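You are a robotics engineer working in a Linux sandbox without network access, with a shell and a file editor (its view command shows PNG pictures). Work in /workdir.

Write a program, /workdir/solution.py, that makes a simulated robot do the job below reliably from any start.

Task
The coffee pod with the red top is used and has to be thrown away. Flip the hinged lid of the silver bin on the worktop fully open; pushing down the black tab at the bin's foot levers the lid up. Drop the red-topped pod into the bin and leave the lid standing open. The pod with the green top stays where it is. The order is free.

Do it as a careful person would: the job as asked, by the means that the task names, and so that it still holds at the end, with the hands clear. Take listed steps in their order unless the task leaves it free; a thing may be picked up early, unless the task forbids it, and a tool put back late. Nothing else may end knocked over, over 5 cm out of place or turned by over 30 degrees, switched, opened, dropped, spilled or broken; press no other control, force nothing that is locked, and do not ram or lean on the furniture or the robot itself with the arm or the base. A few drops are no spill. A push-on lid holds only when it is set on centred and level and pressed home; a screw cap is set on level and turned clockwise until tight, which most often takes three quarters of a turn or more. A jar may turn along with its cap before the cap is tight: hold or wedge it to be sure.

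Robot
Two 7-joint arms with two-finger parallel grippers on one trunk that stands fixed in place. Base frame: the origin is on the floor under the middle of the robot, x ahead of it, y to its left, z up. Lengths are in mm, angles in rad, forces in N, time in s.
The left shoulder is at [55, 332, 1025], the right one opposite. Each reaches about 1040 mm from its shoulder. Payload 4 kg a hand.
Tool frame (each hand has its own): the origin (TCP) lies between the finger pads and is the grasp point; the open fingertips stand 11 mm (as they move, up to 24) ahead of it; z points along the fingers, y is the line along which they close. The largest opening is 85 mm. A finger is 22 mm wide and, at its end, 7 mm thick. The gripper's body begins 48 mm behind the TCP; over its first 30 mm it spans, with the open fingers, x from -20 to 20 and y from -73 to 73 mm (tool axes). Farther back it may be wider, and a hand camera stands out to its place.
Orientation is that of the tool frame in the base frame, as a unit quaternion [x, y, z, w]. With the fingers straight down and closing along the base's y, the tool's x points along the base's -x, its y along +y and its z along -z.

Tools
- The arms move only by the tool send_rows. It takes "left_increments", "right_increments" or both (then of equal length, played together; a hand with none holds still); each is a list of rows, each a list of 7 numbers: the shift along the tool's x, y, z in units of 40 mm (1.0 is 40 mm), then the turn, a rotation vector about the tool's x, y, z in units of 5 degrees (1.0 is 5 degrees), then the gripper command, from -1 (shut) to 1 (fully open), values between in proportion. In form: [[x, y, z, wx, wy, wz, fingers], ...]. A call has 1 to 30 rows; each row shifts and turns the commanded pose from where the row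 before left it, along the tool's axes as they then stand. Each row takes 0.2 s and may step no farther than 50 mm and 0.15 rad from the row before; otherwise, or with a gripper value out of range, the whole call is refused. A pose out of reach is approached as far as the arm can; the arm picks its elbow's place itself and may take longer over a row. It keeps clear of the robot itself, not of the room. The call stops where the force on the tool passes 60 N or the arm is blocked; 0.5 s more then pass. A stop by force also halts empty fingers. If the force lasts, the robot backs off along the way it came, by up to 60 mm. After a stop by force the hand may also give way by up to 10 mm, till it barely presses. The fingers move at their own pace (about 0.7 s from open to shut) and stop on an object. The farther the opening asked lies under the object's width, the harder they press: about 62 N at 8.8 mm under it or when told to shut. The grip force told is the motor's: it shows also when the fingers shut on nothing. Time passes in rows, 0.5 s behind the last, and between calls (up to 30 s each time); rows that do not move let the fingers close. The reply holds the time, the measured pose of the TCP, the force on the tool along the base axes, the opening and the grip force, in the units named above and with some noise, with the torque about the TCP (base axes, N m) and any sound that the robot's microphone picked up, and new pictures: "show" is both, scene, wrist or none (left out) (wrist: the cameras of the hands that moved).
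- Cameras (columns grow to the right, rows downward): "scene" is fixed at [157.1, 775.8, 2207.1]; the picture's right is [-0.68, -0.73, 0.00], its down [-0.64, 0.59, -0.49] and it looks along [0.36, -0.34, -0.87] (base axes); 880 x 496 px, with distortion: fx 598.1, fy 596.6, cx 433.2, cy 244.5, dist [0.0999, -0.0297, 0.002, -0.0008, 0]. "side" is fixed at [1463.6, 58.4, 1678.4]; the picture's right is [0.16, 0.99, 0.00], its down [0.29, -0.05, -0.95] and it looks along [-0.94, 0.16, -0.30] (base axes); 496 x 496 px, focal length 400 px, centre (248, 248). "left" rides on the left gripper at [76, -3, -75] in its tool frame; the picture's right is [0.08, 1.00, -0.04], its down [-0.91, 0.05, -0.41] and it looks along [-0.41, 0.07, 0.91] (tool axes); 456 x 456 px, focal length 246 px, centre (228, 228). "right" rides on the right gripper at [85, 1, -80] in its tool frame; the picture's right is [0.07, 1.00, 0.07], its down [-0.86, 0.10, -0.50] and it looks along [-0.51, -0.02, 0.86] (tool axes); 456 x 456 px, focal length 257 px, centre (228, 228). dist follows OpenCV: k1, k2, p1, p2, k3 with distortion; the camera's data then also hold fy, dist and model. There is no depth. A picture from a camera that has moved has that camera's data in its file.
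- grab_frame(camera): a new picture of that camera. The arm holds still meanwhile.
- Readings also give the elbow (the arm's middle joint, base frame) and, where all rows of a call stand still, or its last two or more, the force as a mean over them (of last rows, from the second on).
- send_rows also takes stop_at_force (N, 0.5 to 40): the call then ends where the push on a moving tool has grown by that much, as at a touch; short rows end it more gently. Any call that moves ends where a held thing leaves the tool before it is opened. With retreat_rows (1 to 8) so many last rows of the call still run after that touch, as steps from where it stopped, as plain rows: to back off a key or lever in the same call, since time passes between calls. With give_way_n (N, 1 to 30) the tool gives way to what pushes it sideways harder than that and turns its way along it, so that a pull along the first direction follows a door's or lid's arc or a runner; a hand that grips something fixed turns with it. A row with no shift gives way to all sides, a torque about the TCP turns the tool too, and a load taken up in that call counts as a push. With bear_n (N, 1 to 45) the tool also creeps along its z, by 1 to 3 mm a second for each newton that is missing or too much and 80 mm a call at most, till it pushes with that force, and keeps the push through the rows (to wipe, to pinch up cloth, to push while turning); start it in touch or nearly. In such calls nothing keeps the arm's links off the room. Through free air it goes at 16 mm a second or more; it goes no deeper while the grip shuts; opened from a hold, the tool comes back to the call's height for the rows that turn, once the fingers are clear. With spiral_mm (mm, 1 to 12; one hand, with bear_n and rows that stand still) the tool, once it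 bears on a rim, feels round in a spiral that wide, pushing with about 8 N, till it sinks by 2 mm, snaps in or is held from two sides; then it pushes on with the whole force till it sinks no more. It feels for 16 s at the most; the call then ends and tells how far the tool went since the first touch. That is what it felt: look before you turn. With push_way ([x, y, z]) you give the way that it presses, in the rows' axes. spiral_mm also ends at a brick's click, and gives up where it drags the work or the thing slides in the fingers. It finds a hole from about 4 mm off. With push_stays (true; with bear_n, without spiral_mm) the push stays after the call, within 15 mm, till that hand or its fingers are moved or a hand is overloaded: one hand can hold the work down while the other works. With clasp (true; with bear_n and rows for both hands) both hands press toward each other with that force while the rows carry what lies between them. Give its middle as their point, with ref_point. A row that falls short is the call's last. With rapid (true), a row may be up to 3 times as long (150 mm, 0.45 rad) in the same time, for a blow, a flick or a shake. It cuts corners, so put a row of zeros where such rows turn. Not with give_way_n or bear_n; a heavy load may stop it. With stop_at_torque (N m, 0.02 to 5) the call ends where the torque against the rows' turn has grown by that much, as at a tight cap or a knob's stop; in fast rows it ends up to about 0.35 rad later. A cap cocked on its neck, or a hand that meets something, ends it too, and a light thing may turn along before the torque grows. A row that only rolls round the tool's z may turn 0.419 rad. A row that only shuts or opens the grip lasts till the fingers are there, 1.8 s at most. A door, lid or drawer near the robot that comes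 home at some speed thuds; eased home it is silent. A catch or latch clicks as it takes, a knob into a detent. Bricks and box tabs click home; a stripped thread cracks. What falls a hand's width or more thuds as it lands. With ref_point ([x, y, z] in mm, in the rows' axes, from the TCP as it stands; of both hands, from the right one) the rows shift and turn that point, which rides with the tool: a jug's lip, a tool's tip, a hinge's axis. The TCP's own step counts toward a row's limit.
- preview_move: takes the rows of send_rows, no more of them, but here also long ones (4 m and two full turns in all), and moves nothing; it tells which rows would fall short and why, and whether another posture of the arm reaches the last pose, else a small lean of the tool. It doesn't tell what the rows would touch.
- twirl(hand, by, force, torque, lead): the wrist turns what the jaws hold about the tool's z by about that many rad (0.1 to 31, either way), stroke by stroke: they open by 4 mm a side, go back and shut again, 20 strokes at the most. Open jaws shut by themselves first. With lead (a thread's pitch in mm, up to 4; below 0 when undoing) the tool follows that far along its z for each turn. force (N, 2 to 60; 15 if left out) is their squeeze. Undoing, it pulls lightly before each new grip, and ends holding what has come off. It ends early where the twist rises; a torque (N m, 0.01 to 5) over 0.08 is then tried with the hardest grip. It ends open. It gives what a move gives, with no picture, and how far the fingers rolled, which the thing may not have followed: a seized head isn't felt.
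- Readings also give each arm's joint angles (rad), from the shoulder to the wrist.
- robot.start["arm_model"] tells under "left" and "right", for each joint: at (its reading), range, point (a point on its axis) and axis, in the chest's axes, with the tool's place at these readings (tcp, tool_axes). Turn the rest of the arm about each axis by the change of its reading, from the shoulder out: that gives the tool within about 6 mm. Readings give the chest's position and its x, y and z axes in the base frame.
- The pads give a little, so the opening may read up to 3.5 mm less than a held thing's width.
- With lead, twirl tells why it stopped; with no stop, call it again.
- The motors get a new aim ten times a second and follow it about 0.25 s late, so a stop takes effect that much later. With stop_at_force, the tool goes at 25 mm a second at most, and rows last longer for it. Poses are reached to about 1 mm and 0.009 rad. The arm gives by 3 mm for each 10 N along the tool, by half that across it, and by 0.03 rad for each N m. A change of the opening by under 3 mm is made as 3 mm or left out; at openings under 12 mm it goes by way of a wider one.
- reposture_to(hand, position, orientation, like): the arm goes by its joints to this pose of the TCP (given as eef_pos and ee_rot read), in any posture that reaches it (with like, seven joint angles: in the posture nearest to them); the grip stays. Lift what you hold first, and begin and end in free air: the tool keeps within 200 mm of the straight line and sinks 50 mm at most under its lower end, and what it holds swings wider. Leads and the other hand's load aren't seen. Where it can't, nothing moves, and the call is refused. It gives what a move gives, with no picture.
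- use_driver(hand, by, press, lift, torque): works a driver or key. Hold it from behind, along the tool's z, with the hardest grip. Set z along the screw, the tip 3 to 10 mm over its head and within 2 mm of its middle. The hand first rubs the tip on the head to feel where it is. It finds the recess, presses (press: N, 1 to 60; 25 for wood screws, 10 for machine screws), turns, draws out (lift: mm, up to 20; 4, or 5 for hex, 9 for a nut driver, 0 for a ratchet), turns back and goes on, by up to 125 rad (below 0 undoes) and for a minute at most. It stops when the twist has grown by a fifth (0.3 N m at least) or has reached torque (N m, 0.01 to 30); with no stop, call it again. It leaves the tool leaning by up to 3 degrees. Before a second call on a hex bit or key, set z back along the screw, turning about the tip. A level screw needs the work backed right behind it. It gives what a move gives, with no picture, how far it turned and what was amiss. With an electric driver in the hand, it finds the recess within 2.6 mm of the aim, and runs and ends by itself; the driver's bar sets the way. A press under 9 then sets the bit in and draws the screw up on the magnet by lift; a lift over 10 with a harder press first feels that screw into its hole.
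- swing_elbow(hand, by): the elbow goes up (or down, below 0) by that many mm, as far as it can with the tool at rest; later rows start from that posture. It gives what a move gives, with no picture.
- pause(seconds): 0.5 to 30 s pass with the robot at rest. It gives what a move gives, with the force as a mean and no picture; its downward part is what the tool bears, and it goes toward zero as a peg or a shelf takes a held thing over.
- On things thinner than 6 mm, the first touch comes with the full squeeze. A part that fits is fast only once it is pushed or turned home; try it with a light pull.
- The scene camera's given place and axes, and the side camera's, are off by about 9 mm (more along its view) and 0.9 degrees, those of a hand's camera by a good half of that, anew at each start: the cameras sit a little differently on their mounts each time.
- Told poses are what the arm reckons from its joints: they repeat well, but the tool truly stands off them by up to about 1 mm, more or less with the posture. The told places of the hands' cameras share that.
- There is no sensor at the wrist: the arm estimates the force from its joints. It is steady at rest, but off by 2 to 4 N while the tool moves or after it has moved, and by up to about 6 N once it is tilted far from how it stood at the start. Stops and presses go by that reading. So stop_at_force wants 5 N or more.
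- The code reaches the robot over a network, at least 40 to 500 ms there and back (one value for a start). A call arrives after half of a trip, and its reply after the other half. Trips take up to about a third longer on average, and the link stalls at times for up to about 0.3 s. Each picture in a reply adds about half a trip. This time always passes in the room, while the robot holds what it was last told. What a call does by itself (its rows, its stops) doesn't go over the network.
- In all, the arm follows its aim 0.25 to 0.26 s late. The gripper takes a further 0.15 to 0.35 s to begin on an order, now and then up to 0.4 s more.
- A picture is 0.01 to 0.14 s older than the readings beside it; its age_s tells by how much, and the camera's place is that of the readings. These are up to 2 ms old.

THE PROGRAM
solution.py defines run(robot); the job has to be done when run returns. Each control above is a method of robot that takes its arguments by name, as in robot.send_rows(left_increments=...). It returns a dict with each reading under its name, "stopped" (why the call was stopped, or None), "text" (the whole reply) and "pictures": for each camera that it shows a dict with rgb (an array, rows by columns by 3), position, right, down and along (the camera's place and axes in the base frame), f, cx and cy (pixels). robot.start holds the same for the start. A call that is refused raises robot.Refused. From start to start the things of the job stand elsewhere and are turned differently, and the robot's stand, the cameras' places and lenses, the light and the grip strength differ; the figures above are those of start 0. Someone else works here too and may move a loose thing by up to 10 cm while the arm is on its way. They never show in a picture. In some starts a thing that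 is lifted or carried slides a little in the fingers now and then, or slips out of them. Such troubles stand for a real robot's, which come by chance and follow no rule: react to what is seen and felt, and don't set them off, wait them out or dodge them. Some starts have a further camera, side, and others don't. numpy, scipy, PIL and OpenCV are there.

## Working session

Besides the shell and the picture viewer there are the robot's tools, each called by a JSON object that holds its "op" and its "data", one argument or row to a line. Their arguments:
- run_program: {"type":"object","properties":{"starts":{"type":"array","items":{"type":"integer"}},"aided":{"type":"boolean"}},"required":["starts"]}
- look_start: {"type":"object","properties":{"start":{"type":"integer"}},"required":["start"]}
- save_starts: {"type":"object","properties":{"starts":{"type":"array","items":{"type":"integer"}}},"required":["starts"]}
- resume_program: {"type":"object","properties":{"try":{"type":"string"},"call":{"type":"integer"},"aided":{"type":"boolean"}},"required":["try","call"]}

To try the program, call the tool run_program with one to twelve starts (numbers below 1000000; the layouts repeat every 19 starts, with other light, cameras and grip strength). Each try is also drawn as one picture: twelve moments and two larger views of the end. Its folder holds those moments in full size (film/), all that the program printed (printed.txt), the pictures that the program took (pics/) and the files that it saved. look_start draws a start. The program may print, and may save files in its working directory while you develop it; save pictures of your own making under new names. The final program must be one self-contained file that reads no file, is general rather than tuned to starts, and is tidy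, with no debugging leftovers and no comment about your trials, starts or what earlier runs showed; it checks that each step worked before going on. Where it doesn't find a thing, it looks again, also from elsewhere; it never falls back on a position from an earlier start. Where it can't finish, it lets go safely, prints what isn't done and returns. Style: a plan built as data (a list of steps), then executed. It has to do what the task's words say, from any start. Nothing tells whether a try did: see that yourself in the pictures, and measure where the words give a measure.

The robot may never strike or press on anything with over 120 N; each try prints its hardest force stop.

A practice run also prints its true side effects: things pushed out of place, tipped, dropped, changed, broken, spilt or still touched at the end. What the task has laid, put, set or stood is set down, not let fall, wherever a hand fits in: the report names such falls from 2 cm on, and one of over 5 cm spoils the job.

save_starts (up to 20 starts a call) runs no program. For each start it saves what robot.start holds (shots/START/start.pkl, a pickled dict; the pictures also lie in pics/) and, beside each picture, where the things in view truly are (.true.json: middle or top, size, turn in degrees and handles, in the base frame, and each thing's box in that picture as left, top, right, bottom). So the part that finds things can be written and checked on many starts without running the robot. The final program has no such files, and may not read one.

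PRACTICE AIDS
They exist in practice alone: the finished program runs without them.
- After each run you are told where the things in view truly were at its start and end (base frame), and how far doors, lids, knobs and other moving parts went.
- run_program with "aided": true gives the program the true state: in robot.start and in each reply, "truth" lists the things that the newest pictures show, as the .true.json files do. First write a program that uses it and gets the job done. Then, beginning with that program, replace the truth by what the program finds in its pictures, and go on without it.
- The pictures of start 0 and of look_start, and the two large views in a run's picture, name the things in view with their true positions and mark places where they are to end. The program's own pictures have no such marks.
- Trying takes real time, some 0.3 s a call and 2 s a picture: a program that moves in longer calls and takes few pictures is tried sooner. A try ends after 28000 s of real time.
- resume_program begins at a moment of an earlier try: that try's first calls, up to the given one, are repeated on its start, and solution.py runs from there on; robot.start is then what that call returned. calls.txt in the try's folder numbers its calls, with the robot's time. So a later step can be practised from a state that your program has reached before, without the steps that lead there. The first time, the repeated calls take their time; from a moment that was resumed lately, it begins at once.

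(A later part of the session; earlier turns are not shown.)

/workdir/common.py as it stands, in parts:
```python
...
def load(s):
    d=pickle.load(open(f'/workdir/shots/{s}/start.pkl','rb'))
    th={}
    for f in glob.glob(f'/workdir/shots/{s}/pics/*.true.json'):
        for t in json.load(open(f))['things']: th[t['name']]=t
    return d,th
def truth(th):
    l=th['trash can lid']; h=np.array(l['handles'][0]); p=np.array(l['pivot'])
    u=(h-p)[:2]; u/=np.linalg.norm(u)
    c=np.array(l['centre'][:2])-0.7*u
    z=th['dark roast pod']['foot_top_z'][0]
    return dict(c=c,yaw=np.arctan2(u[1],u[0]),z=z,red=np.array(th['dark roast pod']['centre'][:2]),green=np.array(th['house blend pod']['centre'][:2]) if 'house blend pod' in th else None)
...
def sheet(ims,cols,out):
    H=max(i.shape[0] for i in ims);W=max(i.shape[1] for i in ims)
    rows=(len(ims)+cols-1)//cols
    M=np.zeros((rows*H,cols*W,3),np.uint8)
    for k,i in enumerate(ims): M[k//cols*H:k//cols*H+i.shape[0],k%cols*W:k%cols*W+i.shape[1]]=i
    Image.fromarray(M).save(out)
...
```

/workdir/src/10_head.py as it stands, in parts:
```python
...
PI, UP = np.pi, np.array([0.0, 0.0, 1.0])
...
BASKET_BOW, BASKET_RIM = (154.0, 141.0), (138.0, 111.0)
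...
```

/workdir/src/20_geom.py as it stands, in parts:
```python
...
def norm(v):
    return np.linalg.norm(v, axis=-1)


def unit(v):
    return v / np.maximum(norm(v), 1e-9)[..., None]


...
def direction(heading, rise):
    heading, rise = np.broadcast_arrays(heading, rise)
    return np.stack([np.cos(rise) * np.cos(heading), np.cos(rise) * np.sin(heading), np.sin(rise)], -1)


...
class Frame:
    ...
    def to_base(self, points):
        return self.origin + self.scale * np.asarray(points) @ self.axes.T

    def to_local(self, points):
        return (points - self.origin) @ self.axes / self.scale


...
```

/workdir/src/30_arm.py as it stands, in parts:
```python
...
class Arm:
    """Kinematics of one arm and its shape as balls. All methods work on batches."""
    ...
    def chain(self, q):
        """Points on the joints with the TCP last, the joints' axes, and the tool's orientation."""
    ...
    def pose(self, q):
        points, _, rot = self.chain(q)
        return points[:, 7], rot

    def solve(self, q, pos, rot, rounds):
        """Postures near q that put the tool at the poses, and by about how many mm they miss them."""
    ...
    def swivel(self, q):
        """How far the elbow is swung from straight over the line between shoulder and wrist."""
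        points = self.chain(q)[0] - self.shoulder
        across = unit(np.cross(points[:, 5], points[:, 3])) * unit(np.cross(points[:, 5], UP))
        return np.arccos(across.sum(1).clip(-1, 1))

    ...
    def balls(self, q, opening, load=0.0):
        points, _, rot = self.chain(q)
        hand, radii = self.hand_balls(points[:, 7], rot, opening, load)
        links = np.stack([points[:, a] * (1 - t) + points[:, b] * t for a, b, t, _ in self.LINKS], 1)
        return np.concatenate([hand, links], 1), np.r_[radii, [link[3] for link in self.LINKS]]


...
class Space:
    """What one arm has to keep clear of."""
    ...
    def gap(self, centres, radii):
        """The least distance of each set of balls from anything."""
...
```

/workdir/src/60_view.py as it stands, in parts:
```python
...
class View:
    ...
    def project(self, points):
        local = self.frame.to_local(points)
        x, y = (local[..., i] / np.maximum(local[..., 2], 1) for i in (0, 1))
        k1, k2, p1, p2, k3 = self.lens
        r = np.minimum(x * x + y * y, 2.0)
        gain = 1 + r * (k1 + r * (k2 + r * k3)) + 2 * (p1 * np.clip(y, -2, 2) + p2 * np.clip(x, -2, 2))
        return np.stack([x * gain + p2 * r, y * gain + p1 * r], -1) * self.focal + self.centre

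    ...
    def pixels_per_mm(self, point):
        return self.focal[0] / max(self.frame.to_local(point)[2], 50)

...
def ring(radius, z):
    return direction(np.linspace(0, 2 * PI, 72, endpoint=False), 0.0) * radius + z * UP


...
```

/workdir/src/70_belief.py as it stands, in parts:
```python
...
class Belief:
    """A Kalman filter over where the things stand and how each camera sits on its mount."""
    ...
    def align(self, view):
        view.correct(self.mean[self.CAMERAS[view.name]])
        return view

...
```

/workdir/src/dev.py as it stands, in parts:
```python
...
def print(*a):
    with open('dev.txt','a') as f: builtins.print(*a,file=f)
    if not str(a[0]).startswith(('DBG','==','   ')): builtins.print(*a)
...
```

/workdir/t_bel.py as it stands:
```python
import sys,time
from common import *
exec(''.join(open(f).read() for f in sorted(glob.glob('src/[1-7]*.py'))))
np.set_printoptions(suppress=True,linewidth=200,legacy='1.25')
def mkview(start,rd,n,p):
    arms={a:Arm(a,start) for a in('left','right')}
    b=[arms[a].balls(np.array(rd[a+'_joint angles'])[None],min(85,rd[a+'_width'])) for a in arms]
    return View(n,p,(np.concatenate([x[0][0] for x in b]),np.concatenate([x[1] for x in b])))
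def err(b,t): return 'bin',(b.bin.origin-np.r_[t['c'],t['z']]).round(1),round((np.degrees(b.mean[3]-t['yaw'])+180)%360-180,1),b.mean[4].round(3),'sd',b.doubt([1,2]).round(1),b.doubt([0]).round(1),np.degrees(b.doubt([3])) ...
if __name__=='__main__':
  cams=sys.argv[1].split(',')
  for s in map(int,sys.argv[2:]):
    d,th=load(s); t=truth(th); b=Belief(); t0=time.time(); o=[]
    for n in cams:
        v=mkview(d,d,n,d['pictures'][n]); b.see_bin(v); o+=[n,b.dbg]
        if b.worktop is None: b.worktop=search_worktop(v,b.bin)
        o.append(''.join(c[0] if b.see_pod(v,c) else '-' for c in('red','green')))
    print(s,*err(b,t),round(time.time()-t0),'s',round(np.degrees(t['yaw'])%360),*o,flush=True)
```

```bash
cd /workdir && cat > t_ln.py <<'E'
from t_bel import *
ims=[]
for d in sys.argv[1:]:
    s=int(d.split('start')[1]); st,L=pickle.load(open(d+'/log.pkl','rb')); t=truth(load(s%19)[1])
    k=[i for i,e in enumerate(L) if e['lid']][0]
    print([l[:260] for l in open(d+'/dev.txt') if l.startswith('== share')])
    for e in L[k-1:k+1]:
        n=L[k-1]['pics'][-1][0]; arm=Arm(n,st); q=np.array(e['rd'][n+'_joint angles'])
        P=arm.chain(q[None])[0][0]; W=Frame(*e['worktop'])
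        print(d,n,q.round(2),'elbow',e['rd'][n+'_elbow'],'W',W.origin.round(),np.degrees(np.arctan2(W.axes[1,0],W.axes[0,0])).round(1)); print(W.to_local(P[[1,3,5,7]]).round())
        for nn,p in e['pics']:
            if nn in('scene','side'):
                v=mkview(st,e['rd'],nn,p); cc=P[3]; u=v.project(cc); kk=500/(1000*v.pixels_per_mm(cc))
                ims.append(cv2.warpAffine(p['rgb'],np.array([[kk,0,250-kk*u[0]],[0,kk,250-kk*u[1]]]),(500,500),flags=cv2.INTER_CUBIC))
sheet(ims,4 if len(ims)>4 else 2,'v/a.png')
E
python t_ln.py runs/027_start402 runs/027_start421
```

```text
["== share_out_work t=27.0 cpu=6.4 bin [727.9  81.2 918.8] 77.8 0.997 sd 5.6 lid 0.0 red [ 844.8 -136.2] ['bin', 'green', 'heading', 'red'] [288. 213. 304. 245.] [('left', 37), ('right', 43), None] \n"]
runs/027_start402 left [ 2.79 -0.78  2.69  1.03 -0.27  1.04 -1.79] elbow [344.1, 414.1, 1325.1] W [340. 191. 919.] 51.5
[[ -68.  301.  106.]
 [ 178.  136.  406.]
 [ 356. -117.  351.]
 [ 304. -298.  105.]]
runs/027_start402 left [ 2.71 -0.87  2.52  1.16 -0.11  0.85 -1.83] elbow [356.2, 449.1, 1299.0] W [340. 191. 919.] 51.5
[[ -67.  301.  106.]
 [ 213.  148.  381.]
 [ 353. -118.  287.]
 [ 303. -299.   40.]]
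["== share_out_work t=28.0 cpu=5.6 bin [726.   77.  915.2] 77.7 0.998 sd 6.0 lid 0.0 red [ 842.2 -140. ] ['bin', 'green', 'heading', 'red'] [304. 201. 316. 213.] [('left', 36), ('right', 43), None] \n"]
runs/027_start421 left [ 2.75 -0.78  2.64  1.09 -0.29  0.99 -1.71] elbow [336.9, 424.9, 1327.0] W [331. 173. 915.] 52.5
[[ -43.  305.  110.]
 [ 204.  148.  412.]
 [ 370. -110.  345.]
 [ 308. -296.  105.]]
runs/027_start421 left [ 2.67 -0.87  2.47  1.2  -0.12  0.82 -1.75] elbow [353.0, 459.9, 1298.0] W [331. 173. 915.] 52.5
[[ -43.  305.  110.]
 [ 241.  157.  383.]
 [ 370. -112.  284.]
 [ 312. -300.   45.]]
```

View /workdir/v/a.png

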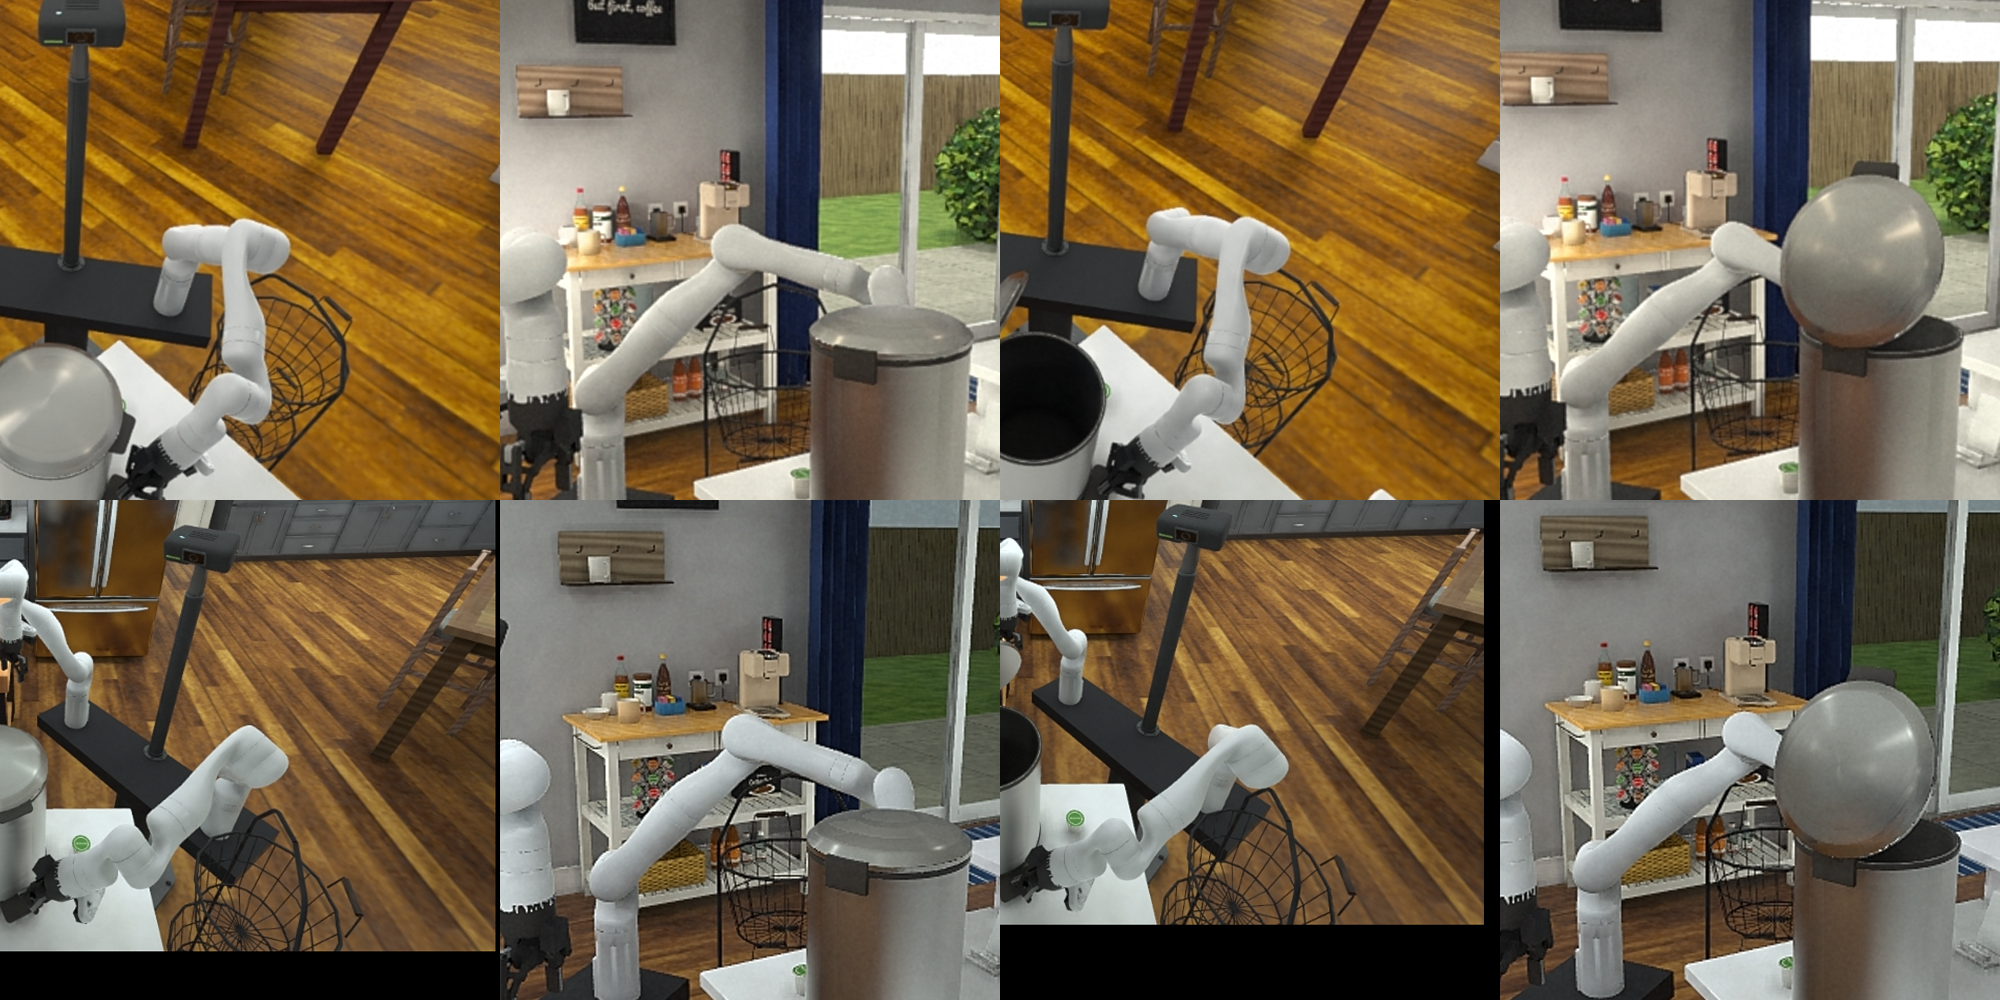

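```bash
cd /workdir && grep -l "leant" runs/*/* 2>/dev/null | head -20; cat > t_ln2.py <<'E'
from t_bel import *
ims=[]
for d,K in (('runs/027_start402',[[288,213,0],[304,245,0]]),('runs/027_start421',[[304,201,0],[316,213,0]])):
    s=int(d.split('start')[1]); st,L=pickle.load(open(d+'/log.pkl','rb')); K=np.array(K,float)
    k=[i for i,e in enumerate(L) if e['lid']][0]
    b=Belief(); b.mean=L[-1]['mean']; arm=Arm('left',st); W=Frame(*L[k]['worktop']); print('basket base',W.to_base(K.mean(0)),b.mean[0])
    q0,q1=(np.array(e['rd']['left_joint angles']) for e in L[k-1:k+1])
    qp=arm.solve(q0[None],*arm.pose(q1[None]),6)[0][0]
    sp=Space(arm,W,K,b.bin,(0,),(np.zeros((1,3)),np.zeros(1)),0.)
    for q in (q0,qp,q1):
        c,r=arm.balls(q[None],0.)
        print(q.round(2),arm.chain(q[None])[0][0,3].round(),arm.swivel(q[None]).round(2),[round(sp.gap(c,np.where(np.arange(len(r))==i,r,-999))[0]) for i in range(len(r)-9,len(r))])
    for e in (L[0],L[k]):
        q=np.array(e['rd']['left_joint angles']); c,r=arm.balls(q[None],0.)
        for nn,p in e['pics']:
            if nn in('scene','side'):
                v=b.align(mkview(st,e['rd'],nn,p)); cc=W.to_base(K.mean(0)+[-80,0,220]); u=v.project(cc); kk=500/(600*v.pixels_per_mm(cc))
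                im=cv2.warpAffine(p['rgb'],np.array([[kk,0,250-kk*u[0]],[0,kk,250-kk*u[1]]]),(500,500),flags=cv2.INTER_CUBIC)
                f=lambda X:(v.project(X)-u)*kk+250
                bow=direction(0.0,np.linspace(0,PI,24))*154+141*UP
                for x in f(W.to_base(K.mean(0)+np.r_[bow,ring(*BASKET_RIM)[::3]])): cv2.circle(im,tuple(np.int32(x)),2,(255,0,0),-1)
                for x,rr,cx in zip(f(c[0,-9:]),r[-9:],c[0,-9:]): cv2.circle(im,tuple(np.int32(x)),int(rr*kk*v.pixels_per_mm(cx)),(0,255,0),1)
                ims.append(im)
sheet(ims,4,'v/a.png')
E
python t_ln2.py
```

```text
runs/018_start250/log.pkl
runs/018_start259/log.pkl
runs/025_start250/printed.txt
runs/027_start402/dev.txt
runs/027_start402/log.pkl
runs/027_start402/printed.txt
runs/027_start421/dev.txt
runs/027_start421/log.pkl
runs/027_start421/printed.txt
basket base [344.7083961  564.89073386 918.79240074] 919.2787320665335
[ 2.79 -0.78  2.69  1.03 -0.27  1.04 -1.79] [ 344.  415. 1325.] [0.31] [73, 44, 30, 35, 65, 90, 129, 175, 164]
[ 2.78 -0.84  2.68  1.16 -0.29  0.87 -1.72] [ 356.  424. 1309.] [0.33] [69, 36, 17, 20, 50, 76, 119, 165, 166]
[ 2.71 -0.87  2.52  1.16 -0.11  0.85 -1.83] [ 357.  449. 1299.] [0.47] [63, 27, 4, 1, 28, 60, 108, 159, 163]
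basket base [355.51320944 545.31540981 915.21609868] 919.9046408829652
[ 2.75 -0.78  2.64  1.09 -0.29  0.99 -1.71] [ 338.  425. 1327.] [0.34] [71, 38, 25, 29, 58, 74, 109, 155, 176]
[ 2.74 -0.84  2.63  1.19 -0.3   0.84 -1.64] [ 353.  435. 1309.] [0.37] [66, 29, 11, 10, 39, 58, 99, 149, 156]
[ 2.67 -0.87  2.47  1.2  -0.12  0.82 -1.75] [ 353.  460. 1298.] [0.5] [62, 20, -3, -6, 18, 42, 89, 143, 152]
```

View /workdir/v/a.png

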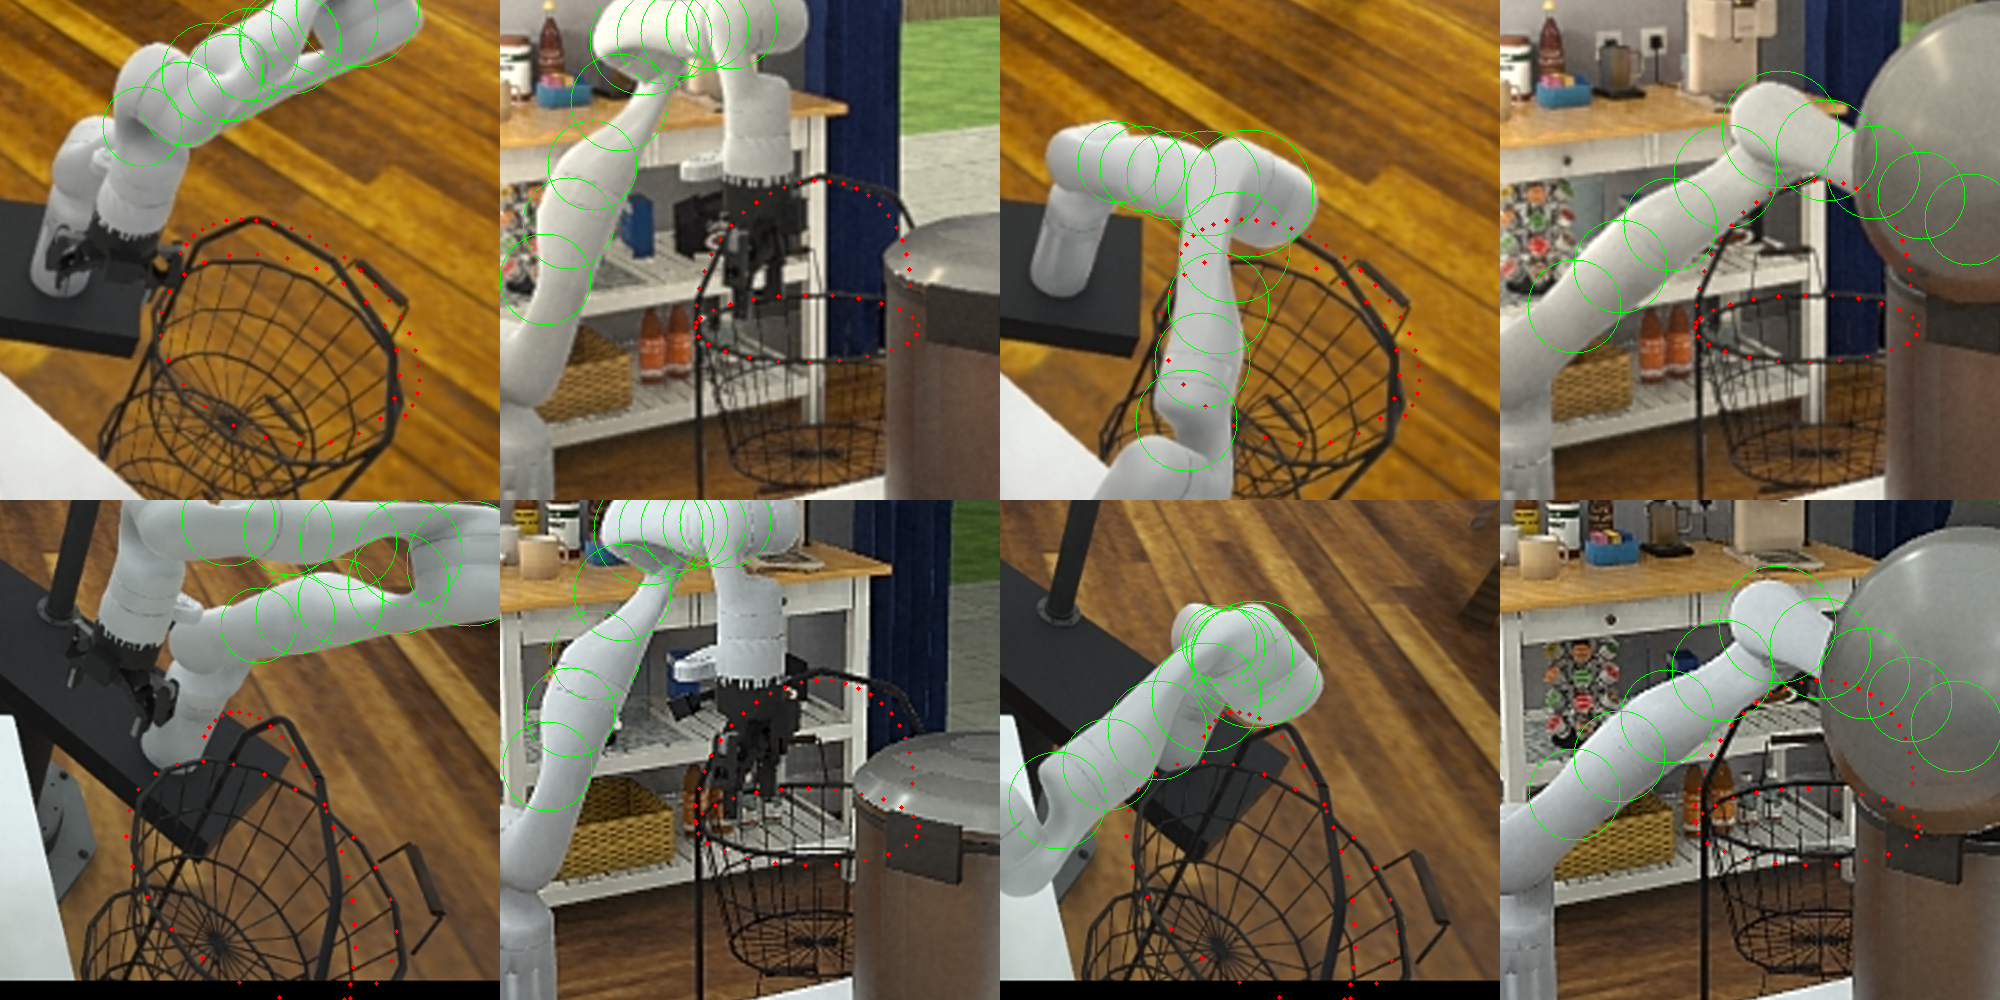

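```bash
cd /workdir && cat > t_dr.py <<'E'
from t_bel import *
def sw(arm,q):
    P=arm.chain(q[None])[0][0]-arm.shoulder; a=unit(P[5]); u=unit(UP-a*a[2]); e=P[3]-a*(P[3]@a)
    return np.arctan2(e@np.cross(u,a),e@u)
R=[]
for d in sorted(glob.glob('runs/02[67]*')):
    st,L=pickle.load(open(d+'/log.pkl','rb')); M=pickle.load(open(d+'/moves.pkl','rb'))
    arms={n:Arm(n,st) for n in('left','right')}
    k=[i for i,e in enumerate(L) if e['lid']][0]; n=L[k-1]['pics'][-1][0]; arm=arms[n]
    q0,q1=(np.array(e['rd'][n+'_joint angles']) for e in L[k-1:k+1])
    qp=arm.solve(q0[None],*arm.pose(q1[None]),6)[0][0]
    E=lambda q:arm.chain(q[None])[0][0,3]
    o=f"{d[5:]} {n[0]} q={q0.round(1)} sw {sw(arm,qp):.2f}->{sw(arm,q1):.2f} d={norm(E(q1)-E(qp)):.0f} |"
    for n,arm in arms.items():
        m=[x for x in M if x[0]==n]
        for a,b in zip(m,m[1:]):
            if np.abs(a[3]-b[1]).max()>0.02:
                qp=arm.solve(a[3][None],*arm.pose(b[1][None]),12)[0][0]
                o+=f" {n[0]} {sw(arm,qp):.2f}->{sw(arm,b[1]):.2f} ({norm(E(qp)-E(b[1])):.0f})"
    print(o)
E
python t_dr.py; grep -h "DBG carried" runs/026*/dev.txt; python - <<'E'
import pickle
for d in ('018_start250','018_start259'):
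    st,L=pickle.load(open(f'runs/{d}/log.pkl','rb'))
    for i,e in enumerate(L):
        for k,v in e['rd'].items():
            if 'leant' in str(k)+str(v): print(d,i,e['rd']['t'],repr(k),repr(v)); 
E
```

```text
026_start1041 l q=[1.2 0.6 0.4 1.5 0.5 0.8 1.6] sw -0.27->-0.26 d=2 | r -0.12->-0.08 (7) r -0.04->-0.03 (2)
026_start1092 l q=[1.2 0.8 0.  0.9 0.5 0.9 2.5] sw -0.02->-0.01 d=1 | l 0.02->0.03 (3) r -0.20->-0.21 (0) r -0.17->-0.15 (3) r -0.16->-0.15 (3) r -0.14->-0.15 (1)
026_start250 r q=[ 0.9  1.  -0.   0.7  0.9  0.8  0.2] sw 0.02->0.02 d=1 | l -0.39->-0.37 (3) r -0.04->-0.04 (1) r -0.18->-0.18 (0)
026_start259 r q=[ 1.2  0.9  0.4  0.7  0.2  0.9 -0.3] sw 0.37->0.37 d=0 | l -0.00->-0.04 (8) r 0.20->0.23 (5)
026_start304 l q=[-1.2  0.6 -0.3  1.4 -0.6  0.9 -0.7] sw 0.23->0.22 d=1 | l 0.61->0.59 (3) l 0.86->1.33 (112)
026_start306 r q=[ 0.9  0.9  0.2  0.7 -0.8  0.9  0.1] sw 0.12->0.11 d=2 | l -0.27->-0.27 (0) l -0.04->-0.03 (2) l 0.02->0.02 (0) l 0.02->0.02 (0) l -0.14->-0.13 (2) r 0.16->0.14 (3)
026_start307 r q=[1.  1.1 0.2 0.6 0.7 0.8 0.3] sw 0.21->0.21 d=0 | l -0.15->-0.15 (1) r 0.16->0.16 (0) r -0.49->-0.47 (3) r -0.21->-0.20 (1)
026_start308 l q=[ 2.6 -0.6  2.6  1.4 -0.4  0.9 -1.5] sw 0.35->0.43 d=17 | l 0.32->0.39 (16) r -0.09->-0.07 (3) r -0.32->-0.37 (6)
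026_start309 l q=[ 0.4  0.8  0.4  1.1 -0.9  1.  -1.8] sw -0.24->-0.23 d=1 | r 0.20->0.20 (1) r -0.22->-0.21 (2)
026_start311 l q=[ 0.1  1.   0.3  0.7 -0.9  1.1 -0.4] sw -0.17->-0.16 d=1 | l 0.15->0.25 (12) r 0.15->0.14 (1)
026_start314 r q=[ 0.3  0.9  0.3  0.8 -0.9  1.1 -1.4] sw 0.14->0.13 d=1 | l -0.20->-0.23 (3) r -0.31->-0.28 (4)
026_start315 r q=[0.2 1.  0.2 0.7 0.6 1.  1.4] sw 0.14->0.14 d=0 | r 0.73->0.65 (12) r 0.23->0.13 (13)
027_start399 l q=[-1.2  1.  -0.5  0.7 -0.3  1.6  0.9] sw 0.43->0.42 d=0 | l 0.65->0.56 (18) l 0.97->1.23 (68)
027_start400 r q=[1.1 0.6 0.1 1.4 0.3 0.6 2.4] sw 0.09->0.08 d=2 | l 0.02->0.03 (3) r 0.04->0.02 (5) r -0.53->-0.45 (12)
027_start402 l q=[ 2.8 -0.8  2.7  1.  -0.3  1.  -1.8] sw 0.33->0.47 d=27 | l 0.31->0.47 (28) r 0.10->0.12 (3) r -0.04->-0.05 (1)
027_start403 l q=[ 2.6 -0.6  2.5  1.6 -0.5  0.7  0.4] sw 0.42->0.43 d=1 | r 0.11->0.13 (3) r 0.07->-0.06 (18)
027_start404 l q=[ 0.3  0.7  0.3  1.4 -1.4  0.8  1.5] sw -0.11->-0.11 d=1 | l -0.15->-0.14 (4) r -0.00->0.03 (4) r -0.26->-0.26 (0)
027_start406 l q=[ 0.   1.  -0.   0.7 -0.7  0.9 -0.1] sw 0.12->0.12 d=1 | l 0.39->0.42 (5) r -0.45->-0.43 (2) r 0.03->0.04 (1)
027_start408 l q=[1.3 0.9 0.2 0.8 0.5 1.1 2.2] sw -0.13->-0.12 d=1 | r -0.04->-0.04 (1) r -0.13->-0.13 (1) r -0.13->-0.11 (4)
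027_start409 r q=[ 0.3  0.9  0.3  0.7 -0.9  1.1 -1.5] sw 0.14->0.13 d=1 | l -0.12->-0.12 (0) r -0.53->-0.53 (0) r 0.17->0.15 (2) r -0.11->-0.09 (2)
027_start410 r q=[ 0.3  1.   0.3  0.8  0.8  1.  -1.5] sw 0.26->0.26 d=1 | r 0.61->0.60 (1) r 0.21->0.14 (9)
027_start413 l q=[ 2.6 -0.6  2.4  1.6 -0.6  0.5  1.2] sw 0.55->0.57 d=6 | l 0.45->0.46 (4) r 0.13->0.14 (1) r -0.06->-0.09 (4)
027_start421 l q=[ 2.8 -0.8  2.6  1.1 -0.3  1.  -1.7] sw 0.37->0.50 d=27 | l 0.34->0.49 (28) l -0.01->-0.02 (3) r 0.18->0.19 (2)
027_start425 l q=[ 0.2  0.9  0.5  0.9 -1.3  1.   0. ] sw -0.38->-0.36 d=3 | l 0.03->0.05 (3) r -0.27->-0.26 (2) r 0.06->0.07 (1)
DBG carried 12 [-0.03 -0.   -0.06  0.    0.04 -0.   -0.01] [-0.7 -1.1 -0.7]
DBG carried 12 [ 0.28  0.28  0.56  0.25  0.7  -0.33 -1.69] [ -82.5 -321.4 -243.2]
DBG carried 12 [ 0.03  0.    0.02 -0.01  0.    0.01 -0.  ] [ 0.6 -0.1 -0.2]
DBG carried 2 [-0.01  0.01 -0.03 -0.01  0.02 -0.01  0.  ] [-0.3  1.  -0.7]
DBG carried 12 [ 0.01  0.01  0.05 -0.01 -0.04 -0.02  0.02] [ 0.5 -0.5  1.4]
DBG carried 12 [ 0.05 -0.07 -0.08  0.    0.17  0.02 -0.14] [-1.5 -0.6  0.9]
DBG carried 12 [ 0.12  0.24 -0.27  0.18 -0.12 -0.3   0.06] [ 127.8 -222.6 -159. ]
DBG carried 12 [ 0.04 -0.1  -0.17  0.24 -0.43 -0.16  0.64] [   5.1 -215.4  -53.4]
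DBG carried 2 [-0.    0.   -0.01 -0.    0.    0.   -0.  ] [ 0.9 -0.3 -0.6]
DBG carried 2 [ 0.02 -0.    0.03 -0.01 -0.03  0.    0.01] [-0.6  0.   0.8]
DBG carried 12 [ 0.05 -0.01  0.1  -0.02 -0.07  0.    0.03] [0.2 0.8 1.7]
DBG carried 12 [-0.01 -0.01 -0.01  0.02  0.    0.01 -0.  ] [-1.4 -0.3  0.3]
DBG carried 2 [-0.02 -0.   -0.04 -0.    0.03 -0.01 -0.  ] [ 0.6 -0.4  0.1]
DBG carried 12 [ 0.01  0.    0.02 -0.01 -0.02  0.01  0.01] [ 1.4 -0.6 -0.6]
DBG carried 12 [-0.02 -0.   -0.06 -0.    0.05 -0.   -0.02] [-0.2  0.6 -0.6]
018_start250 5 55.3 'the left upper arm leant on something, up to 15 N' ''
018_start250 6 69.9 'the left upper arm leant on something, up to 15 N' ''
018_start250 6 69.9 'the left upper arm leant on something, up to 11 N' ''
018_start250 6 69.9 'the left upper arm leant on something, up to 57 N' ''
018_start250 6 69.9 'the left upper arm leant on something, up to 64 N' ''
018_start250 7 76.8 'the left upper arm leant on something, up to 15 N' ''
018_start250 7 76.8 'the left upper arm leant on something, up to 11 N' ''
018_start250 7 76.8 'the left upper arm leant on something, up to 57 N' ''
018_start250 7 76.8 'the left upper arm leant on something, up to 64 N' ''
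018_start250 8 85.6 'the left upper arm leant on something, up to 15 N' ''
018_start250 8 85.6 'the left upper arm leant on something, up to 11 N' ''
018_start250 8 85.6 'the left upper arm leant on something, up to 57 N' ''
018_start250 8 85.6 'the left upper arm leant on something, up to 64 N' ''
018_start250 9 90.9 'the left upper arm leant on something, up to 15 N' ''
018_start250 9 90.9 'the left upper arm leant on something, up to 11 N' ''
018_start250 9 90.9 'the left upper arm leant on something, up to 57 N' ''
018_start250 9 90.9 'the left upper arm leant on something, up to 64 N' ''
018_start250 10 102.0 'the left upper arm leant on something, up to 15 N' ''
018_start250 10 102.0 'the left upper arm leant on something, up to 11 N' ''
018_start250 10 102.0 'the left upper arm leant on something, up to 57 N' ''
018_start250 10 102.0 'the left upper arm leant on something, up to 64 N' ''
018_start250 10 102.0 'the left upper arm leant on something, up to 7 N' ''
018_start250 11 115.0 'the left upper arm leant on something, up to 15 N' ''
018_start250 11 115.0 'the left upper arm leant on something, up to 11 N' ''
018_start250 11 115.0 'the left upper arm leant on something, up to 57 N' ''
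018_start250 11 115.0 'the left upper arm leant on something, up to 64 N' ''
018_start250 11 115.0 'the left upper arm leant on something, up to 7 N' ''
018_start250 11 115.0 'the left upper arm leant on something, up to 12 N' ''
018_start250 11 115.0 'the left upper arm leant on something, up to 6 N' ''
018_start250 11 115.0 'the left upper arm leant on something, up to 4 N' ''
018_start250 12 138.7 'the left upper arm leant on something, up to 15 N' ''
018_start250 12 138.7 'the left upper arm leant on something, up to 11 N' ''
018_start250 12 138.7 'the left upper arm leant on something, up to 57 N' ''
018_start250 12 138.7 'the left upper arm leant on something, up to 64 N' ''
018_start250 12 138.7 'the left upper arm leant on something, up to 7 N' ''
018_start250 12 138.7 'the left upper arm leant on something, up to 12 N' ''
018_start250 12 138.7 'the left upper arm leant on something, up to 6 N' ''
018_start250 12 138.7 'the left upper arm leant on something, up to 4 N' ''
018_start250 13 151.2 'the left upper arm leant on something, up to 15 N' ''
018_start250 13 151.2 'the left upper arm leant on something, up to 11 N' ''
018_start250 13 151.2 'the left upper arm leant on something, up to 57 N' ''
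018_start250 13 151.2 'the left upper arm leant on something, up to 64 N' ''
018_start250 13 151.2 'the left upper arm leant on something, up to 7 N' ''
018_start250 13 151.2 'the left upper arm leant on something, up to 12 N' ''
018_start250 13 151.2 'the left upper arm leant on something, up to 6 N' ''
018_start250 13 151.2 'the left upper arm leant on something, up to 4 N' ''
018_start250 14 151.2 'the left upper arm leant on something, up to 15 N' ''
018_start250 14 151.2 'the left upper arm leant on something, up to 11 N' ''
018_start250 14 151.2 'the left upper arm leant on something, up to 57 N' ''
018_start250 14 151.2 'the left upper arm leant on something, up to 64 N' ''
018_start250 14 151.2 'the left upper arm leant on something, up to 7 N' ''
018_start250 14 151.2 'the left upper arm leant on something, up to 12 N' ''
018_start250 14 151.2 'the left upper arm leant on something, up to 6 N' ''
018_start250 14 151.2 'the left upper arm leant on something, up to 4 N' ''
018_start250 15 160.0 'the left upper arm leant on something, up to 15 N' ''
018_start250 15 160.0 'the left upper arm leant on something, up to 11 N' ''
018_start250 15 160.0 'the left upper arm leant on something, up to 57 N' ''
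018_start250 15 160.0 'the left upper arm leant on something, up to 64 N' ''
018_start250 15 160.0 'the left upper arm leant on something, up to 7 N' ''
018_start250 15 160.0 'the left upper arm leant on something, up to 12 N' ''
018_start250 15 160.0 'the left upper arm leant on something, up to 6 N' ''
018_start250 15 160.0 'the left upper arm leant on something, up to 4 N' ''
018_start250 16 165.7 'the left upper arm leant on something, up to 15 N' ''
018_start250 16 165.7 'the left upper arm leant on something, up to 11 N' ''
018_start250 16 165.7 'the left upper arm leant on something, up to 57 N' ''
018_start250 16 165.7 'the left upper arm leant on something, up to 64 N' ''
018_start250 16 165.7 'the left upper arm leant on something, up to 7 N' ''
018_start250 16 165.7 'the left upper arm leant on something, up to 12 N' ''
018_start250 16 165.7 'the left upper arm leant on something, up to 6 N' ''
018_start250 16 165.7 'the left upper arm leant on something, up to 4 N' ''
018_start250 17 171.7 'the left upper arm leant on something, up to 15 N' ''
018_start250 17 171.7 'the left upper arm leant on something, up to 11 N' ''
018_start250 17 171.7 'the left upper arm leant on something, up to 57 N' ''
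018_start250 17 171.7 'the left upper arm leant on something, up to 64 N' ''
018_start250 17 171.7 'the left upper arm leant on something, up to 7 N' ''
018_start250 17 171.7 'the left upper arm leant on something, up to 12 N' ''
018_start250 17 171.7 'the left upper arm leant on something, up to 6 N' ''
018_start250 17 171.7 'the left upper arm leant on something, up to 4 N' ''
018_start250 18 183.2 'the left upper arm leant on something, up to 15 N' ''
018_start250 18 183.2 'the left upper arm leant on something, up to 11 N' ''
018_start250 18 183.2 'the left upper arm leant on something, up to 57 N' ''
018_start250 18 183.2 'the left upper arm leant on something, up to 64 N' ''
018_start250 18 183.2 'the left upper arm leant on something, up to 7 N' ''
018_start250 18 183.2 'the left upper arm leant on something, up to 12 N' ''
018_start250 18 183.2 'the left upper arm leant on something, up to 6 N' ''
018_start250 18 183.2 'the left upper arm leant on something, up to 4 N' ''
018_start250 18 183.2 'the left forearm leant on something, up to 76 N' ''
018_start250 19 191.3 'the left upper arm leant on something, up to 15 N' ''
018_start250 19 191.3 'the left upper arm leant on something, up to 11 N' ''
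018_start250 19 191.3 'the left upper arm leant on something, up to 57 N' ''
018_start250 19 191.3 'the left upper arm leant on something, up to 64 N' ''
018_start250 19 191.3 'the left upper arm leant on something, up to 7 N' ''
018_start250 19 191.3 'the left upper arm leant on something, up to 12 N' ''
018_start250 19 191.3 'the left upper arm leant on something, up to 6 N' ''
018_start250 19 191.3 'the left upper arm leant on something, up to 4 N' ''
018_start250 19 191.3 'the left forearm leant on something, up to 76 N' ''
018_start250 19 191.3 'the left forearm leant on something, up to 7 N' ''
018_start250 20 197.6 'the left upper arm leant on something, up to 15 N' ''
018_start250 20 197.6 'the left upper arm leant on something, up to 11 N' ''
018_start250 20 197.6 'the left upper arm leant on something, up to 57 N' ''
018_start250 20 197.6 'the left upper arm leant on something, up to 64 N' ''
018_start250 20 197.6 'the left upper arm leant on something, up to 7 N' ''
018_start250 20 197.6 'the left upper arm leant on something, up to 12 N' ''
018_start250 20 197.6 'the left upper arm leant on something, up to 6 N' ''
018_start250 20 197.6 'the left upper arm leant on something, up to 4 N' ''
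018_start250 20 197.6 'the left forearm leant on something, up to 76 N' ''
018_start250 20 197.6 'the left forearm leant on something, up to 7 N' ''
018_start250 21 205.4 'the left upper arm leant on something, up to 15 N' ''
018_start250 21 205.4 'the left upper arm leant on something, up to 11 N' ''
018_start250 21 205.4 'the left upper arm leant on something, up to 57 N' ''
018_start250 21 205.4 'the left upper arm leant on something, up to 64 N' ''
018_start250 21 205.4 'the left upper arm leant on something, up to 7 N' ''
018_start250 21 205.4 'the left upper arm leant on something, up to 12 N' ''
018_start250 21 205.4 'the left upper arm leant on something, up to 6 N' ''
018_start250 21 205.4 'the left upper arm leant on something, up to 4 N' ''
018_start250 21 205.4 'the left forearm leant on something, up to 76 N' ''
018_start250 21 205.4 'the left forearm leant on something, up to 7 N' ''
018_start250 22 211.2 'the left upper arm leant on something, up to 15 N' ''
018_start250 22 211.2 'the left upper arm leant on something, up to 11 N' ''
018_start250 22 211.2 'the left upper arm leant on something, up to 57 N' ''
018_start250 22 211.2 'the left upper arm leant on something, up to 64 N' ''
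018_start250 22 211.2 'the left upper arm leant on something, up to 7 N' ''
018_start250 22 211.2 'the left upper arm leant on something, up to 12 N' ''
018_start250 22 211.2 'the left upper arm leant on something, up to 6 N' ''
018_start250 22 211.2 'the left upper arm leant on something, up to 4 N' ''
018_start250 22 211.2 'the left forearm leant on something, up to 76 N' ''
018_start250 22 211.2 'the left forearm leant on something, up to 7 N' ''
018_start250 23 218.2 'the left upper arm leant on something, up to 15 N' ''
018_start250 23 218.2 'the left upper arm leant on something, up to 11 N' ''
018_start250 23 218.2 'the left upper arm leant on something, up to 57 N' ''
018_start250 23 218.2 'the left upper arm leant on something, up to 64 N' ''
018_start250 23 218.2 'the left upper arm leant on something, up to 7 N' ''
018_start250 23 218.2 'the left upper arm leant on something, up to 12 N' ''
018_start250 23 218.2 'the left upper arm leant on something, up to 6 N' ''
018_start250 23 218.2 'the left upper arm leant on something, up to 4 N' ''
018_start250 23 218.2 'the left forearm leant on something, up to 76 N' ''
018_start250 23 218.2 'the left forearm leant on something, up to 7 N' ''
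018_start250 24 228.5 'the left upper arm leant on something, up to 15 N' ''
018_start250 24 228.5 'the left upper arm leant on something, up to 11 N' ''
018_start250 24 228.5 'the left upper arm leant on something, up to 57 N' ''
018_start250 24 228.5 'the left upper arm leant on something, up to 64 N' ''
018_start250 24 228.5 'the left upper arm leant on something, up to 7 N' ''
018_start250 24 228.5 'the left upper arm leant on something, up to 12 N' ''
018_start250 24 228.5 'the left upper arm leant on something, up to 6 N' ''
018_start250 24 228.5 'the left upper arm leant on something, up to 4 N' ''
018_start250 24 228.5 'the left forearm leant on something, up to 76 N' ''
018_start250 24 228.5 'the left forearm leant on something, up to 7 N' ''
018_start250 25 234.8 'the left upper arm leant on something, up to 15 N' ''
018_start250 25 234.8 'the left upper arm leant on something, up to 11 N' ''
018_start250 25 234.8 'the left upper arm leant on something, up to 57 N' ''
018_start250 25 234.8 'the left upper arm leant on something, up to 64 N' ''
018_start250 25 234.8 'the left upper arm leant on something, up to 7 N' ''
018_start250 25 234.8 'the left upper arm leant on something, up to 12 N' ''
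018_start250 25 234.8 'the left upper arm leant on something, up to 6 N' ''
018_start250 25 234.8 'the left upper arm leant on something, up to 4 N' ''
018_start250 25 234.8 'the left forearm leant on something, up to 76 N' ''
018_start250 25 234.8 'the left forearm leant on something, up to 7 N' ''
018_start250 26 242.0 'the left upper arm leant on something, up to 15 N' ''
018_start250 26 242.0 'the left upper arm leant on something, up to 11 N' ''
018_start250 26 242.0 'the left upper arm leant on something, up to 57 N' ''
018_start250 26 242.0 'the left upper arm leant on something, up to 64 N' ''
018_start250 26 242.0 'the left upper arm leant on something, up to 7 N' ''
018_start250 26 242.0 'the left upper arm leant on something, up to 12 N' ''
018_start250 26 242.0 'the left upper arm leant on something, up to 6 N' ''
018_start250 26 242.0 'the left upper arm leant on something, up to 4 N' ''
018_start250 26 242.0 'the left forearm leant on something, up to 76 N' ''
018_start250 26 242.0 'the left forearm leant on something, up to 7 N' ''
018_start250 27 250.0 'the left upper arm leant on something, up to 15 N' ''
018_start250 27 250.0 'the left upper arm leant on something, up to 11 N' ''
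018_start250 27 250.0 'the left upper arm leant on something, up to 57 N' ''
018_start250 27 250.0 'the left upper arm leant on something, up to 64 N' ''
018_start250 27 250.0 'the left upper arm leant on something, up to 7 N' ''
018_start250 27 250.0 'the left upper arm leant on something, up to 12 N' ''
018_start250 27 250.0 'the left upper arm leant on something, up to 6 N' ''
018_start250 27 250.0 'the left upper arm leant on something, up to 4 N' ''
018_start250 27 250.0 'the left forearm leant on something, up to 76 N' ''
018_start250 27 250.0 'the left forearm leant on something, up to 7 N' ''
018_start250 28 255.7 'the left upper arm leant on something, up to 15 N' ''
018_start250 28 255.7 'the left upper arm leant on something, up to 11 N' ''
018_start250 28 255.7 'the left upper arm leant on something, up to 57 N' ''
018_start250 28 255.7 'the left upper arm leant on something, up to 64 N' ''
018_start250 28 255.7 'the left upper arm leant on something, up to 7 N' ''
018_start250 28 255.7 'the left upper arm leant on something, up to 12 N' ''
018_start250 28 255.7 'the left upper arm leant on something, up to 6 N' ''
018_start250 28 255.7 'the left upper arm leant on something, up to 4 N' ''
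018_start250 28 255.7 'the left forearm leant on something, up to 76 N' ''
018_start250 28 255.7 'the left forearm leant on something, up to 7 N' ''
018_start250 29 262.2 'the left upper arm leant on something, up to 15 N' ''
018_start250 29 262.2 'the left upper arm leant on something, up to 11 N' ''
018_start250 29 262.2 'the left upper arm leant on something, up to 57 N' ''
018_start250 29 262.2 'the left upper arm leant on something, up to 64 N' ''
018_start250 29 262.2 'the left upper arm leant on something, up to 7 N' ''
018_start250 29 262.2 'the left upper arm leant on something, up to 12 N' ''
018_start250 29 262.2 'the left upper arm leant on something, up to 6 N' ''
018_start250 29 262.2 'the left upper arm leant on something, up to 4 N' ''
018_start250 29 262.2 'the left forearm leant on something, up to 76 N' ''
018_start250 29 262.2 'the left forearm leant on something, up to 7 N' ''
018_start259 12 116.5 'the left upper arm leant on something, up to 38 N' ''
018_start259 12 116.5 'the left upper arm leant on something, up to 64 N' ''
018_start259 13 122.0 'the left upper arm leant on something, up to 38 N' ''
018_start259 13 122.0 'the left upper arm leant on something, up to 64 N' ''
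018_start259 13 122.0 'the left upper arm leant on something, up to 9 N' ''
018_start259 14 128.9 'the left upper arm leant on something, up to 38 N' ''
018_start259 14 128.9 'the left upper arm leant on something, up to 64 N' ''
018_start259 14 128.9 'the left upper arm leant on something, up to 9 N' ''
018_start259 15 137.7 'the left upper arm leant on something, up to 38 N' ''
018_start259 15 137.7 'the left upper arm leant on something, up to 64 N' ''
018_start259 15 137.7 'the left upper arm leant on something, up to 9 N' ''
018_start259 16 143.1 'the left upper arm leant on something, up to 38 N' ''
018_start259 16 143.1 'the left upper arm leant on something, up to 64 N' ''
018_start259 16 143.1 'the left upper arm leant on something, up to 9 N' ''
018_start259 17 149.4 'the left upper arm leant on something, up to 38 N' ''
018_start259 17 149.4 'the left upper arm leant on something, up to 64 N' ''
018_start259 17 149.4 'the left upper arm leant on something, up to 9 N' ''
018_start259 18 164.4 'the left upper arm leant on something, up to 38 N' ''
018_start259 18 164.4 'the left upper arm leant on something, up to 64 N' ''
018_start259 18 164.4 'the left upper arm leant on something, up to 9 N' ''
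018_start259 19 171.9 'the left upper arm leant on something, up to 38 N' ''
018_start259 19 171.9 'the left upper arm leant on something, up to 64 N' ''
018_start259 19 171.9 'the left upper arm leant on something, up to 9 N' ''
018_start259 20 178.2 'the left upper arm leant on something, up to 38 N' ''
018_start259 20 178.2 'the left upper arm leant on something, up to 64 N' ''
018_start259 20 178.2 'the left upper arm leant on something, up to 9 N' ''
```

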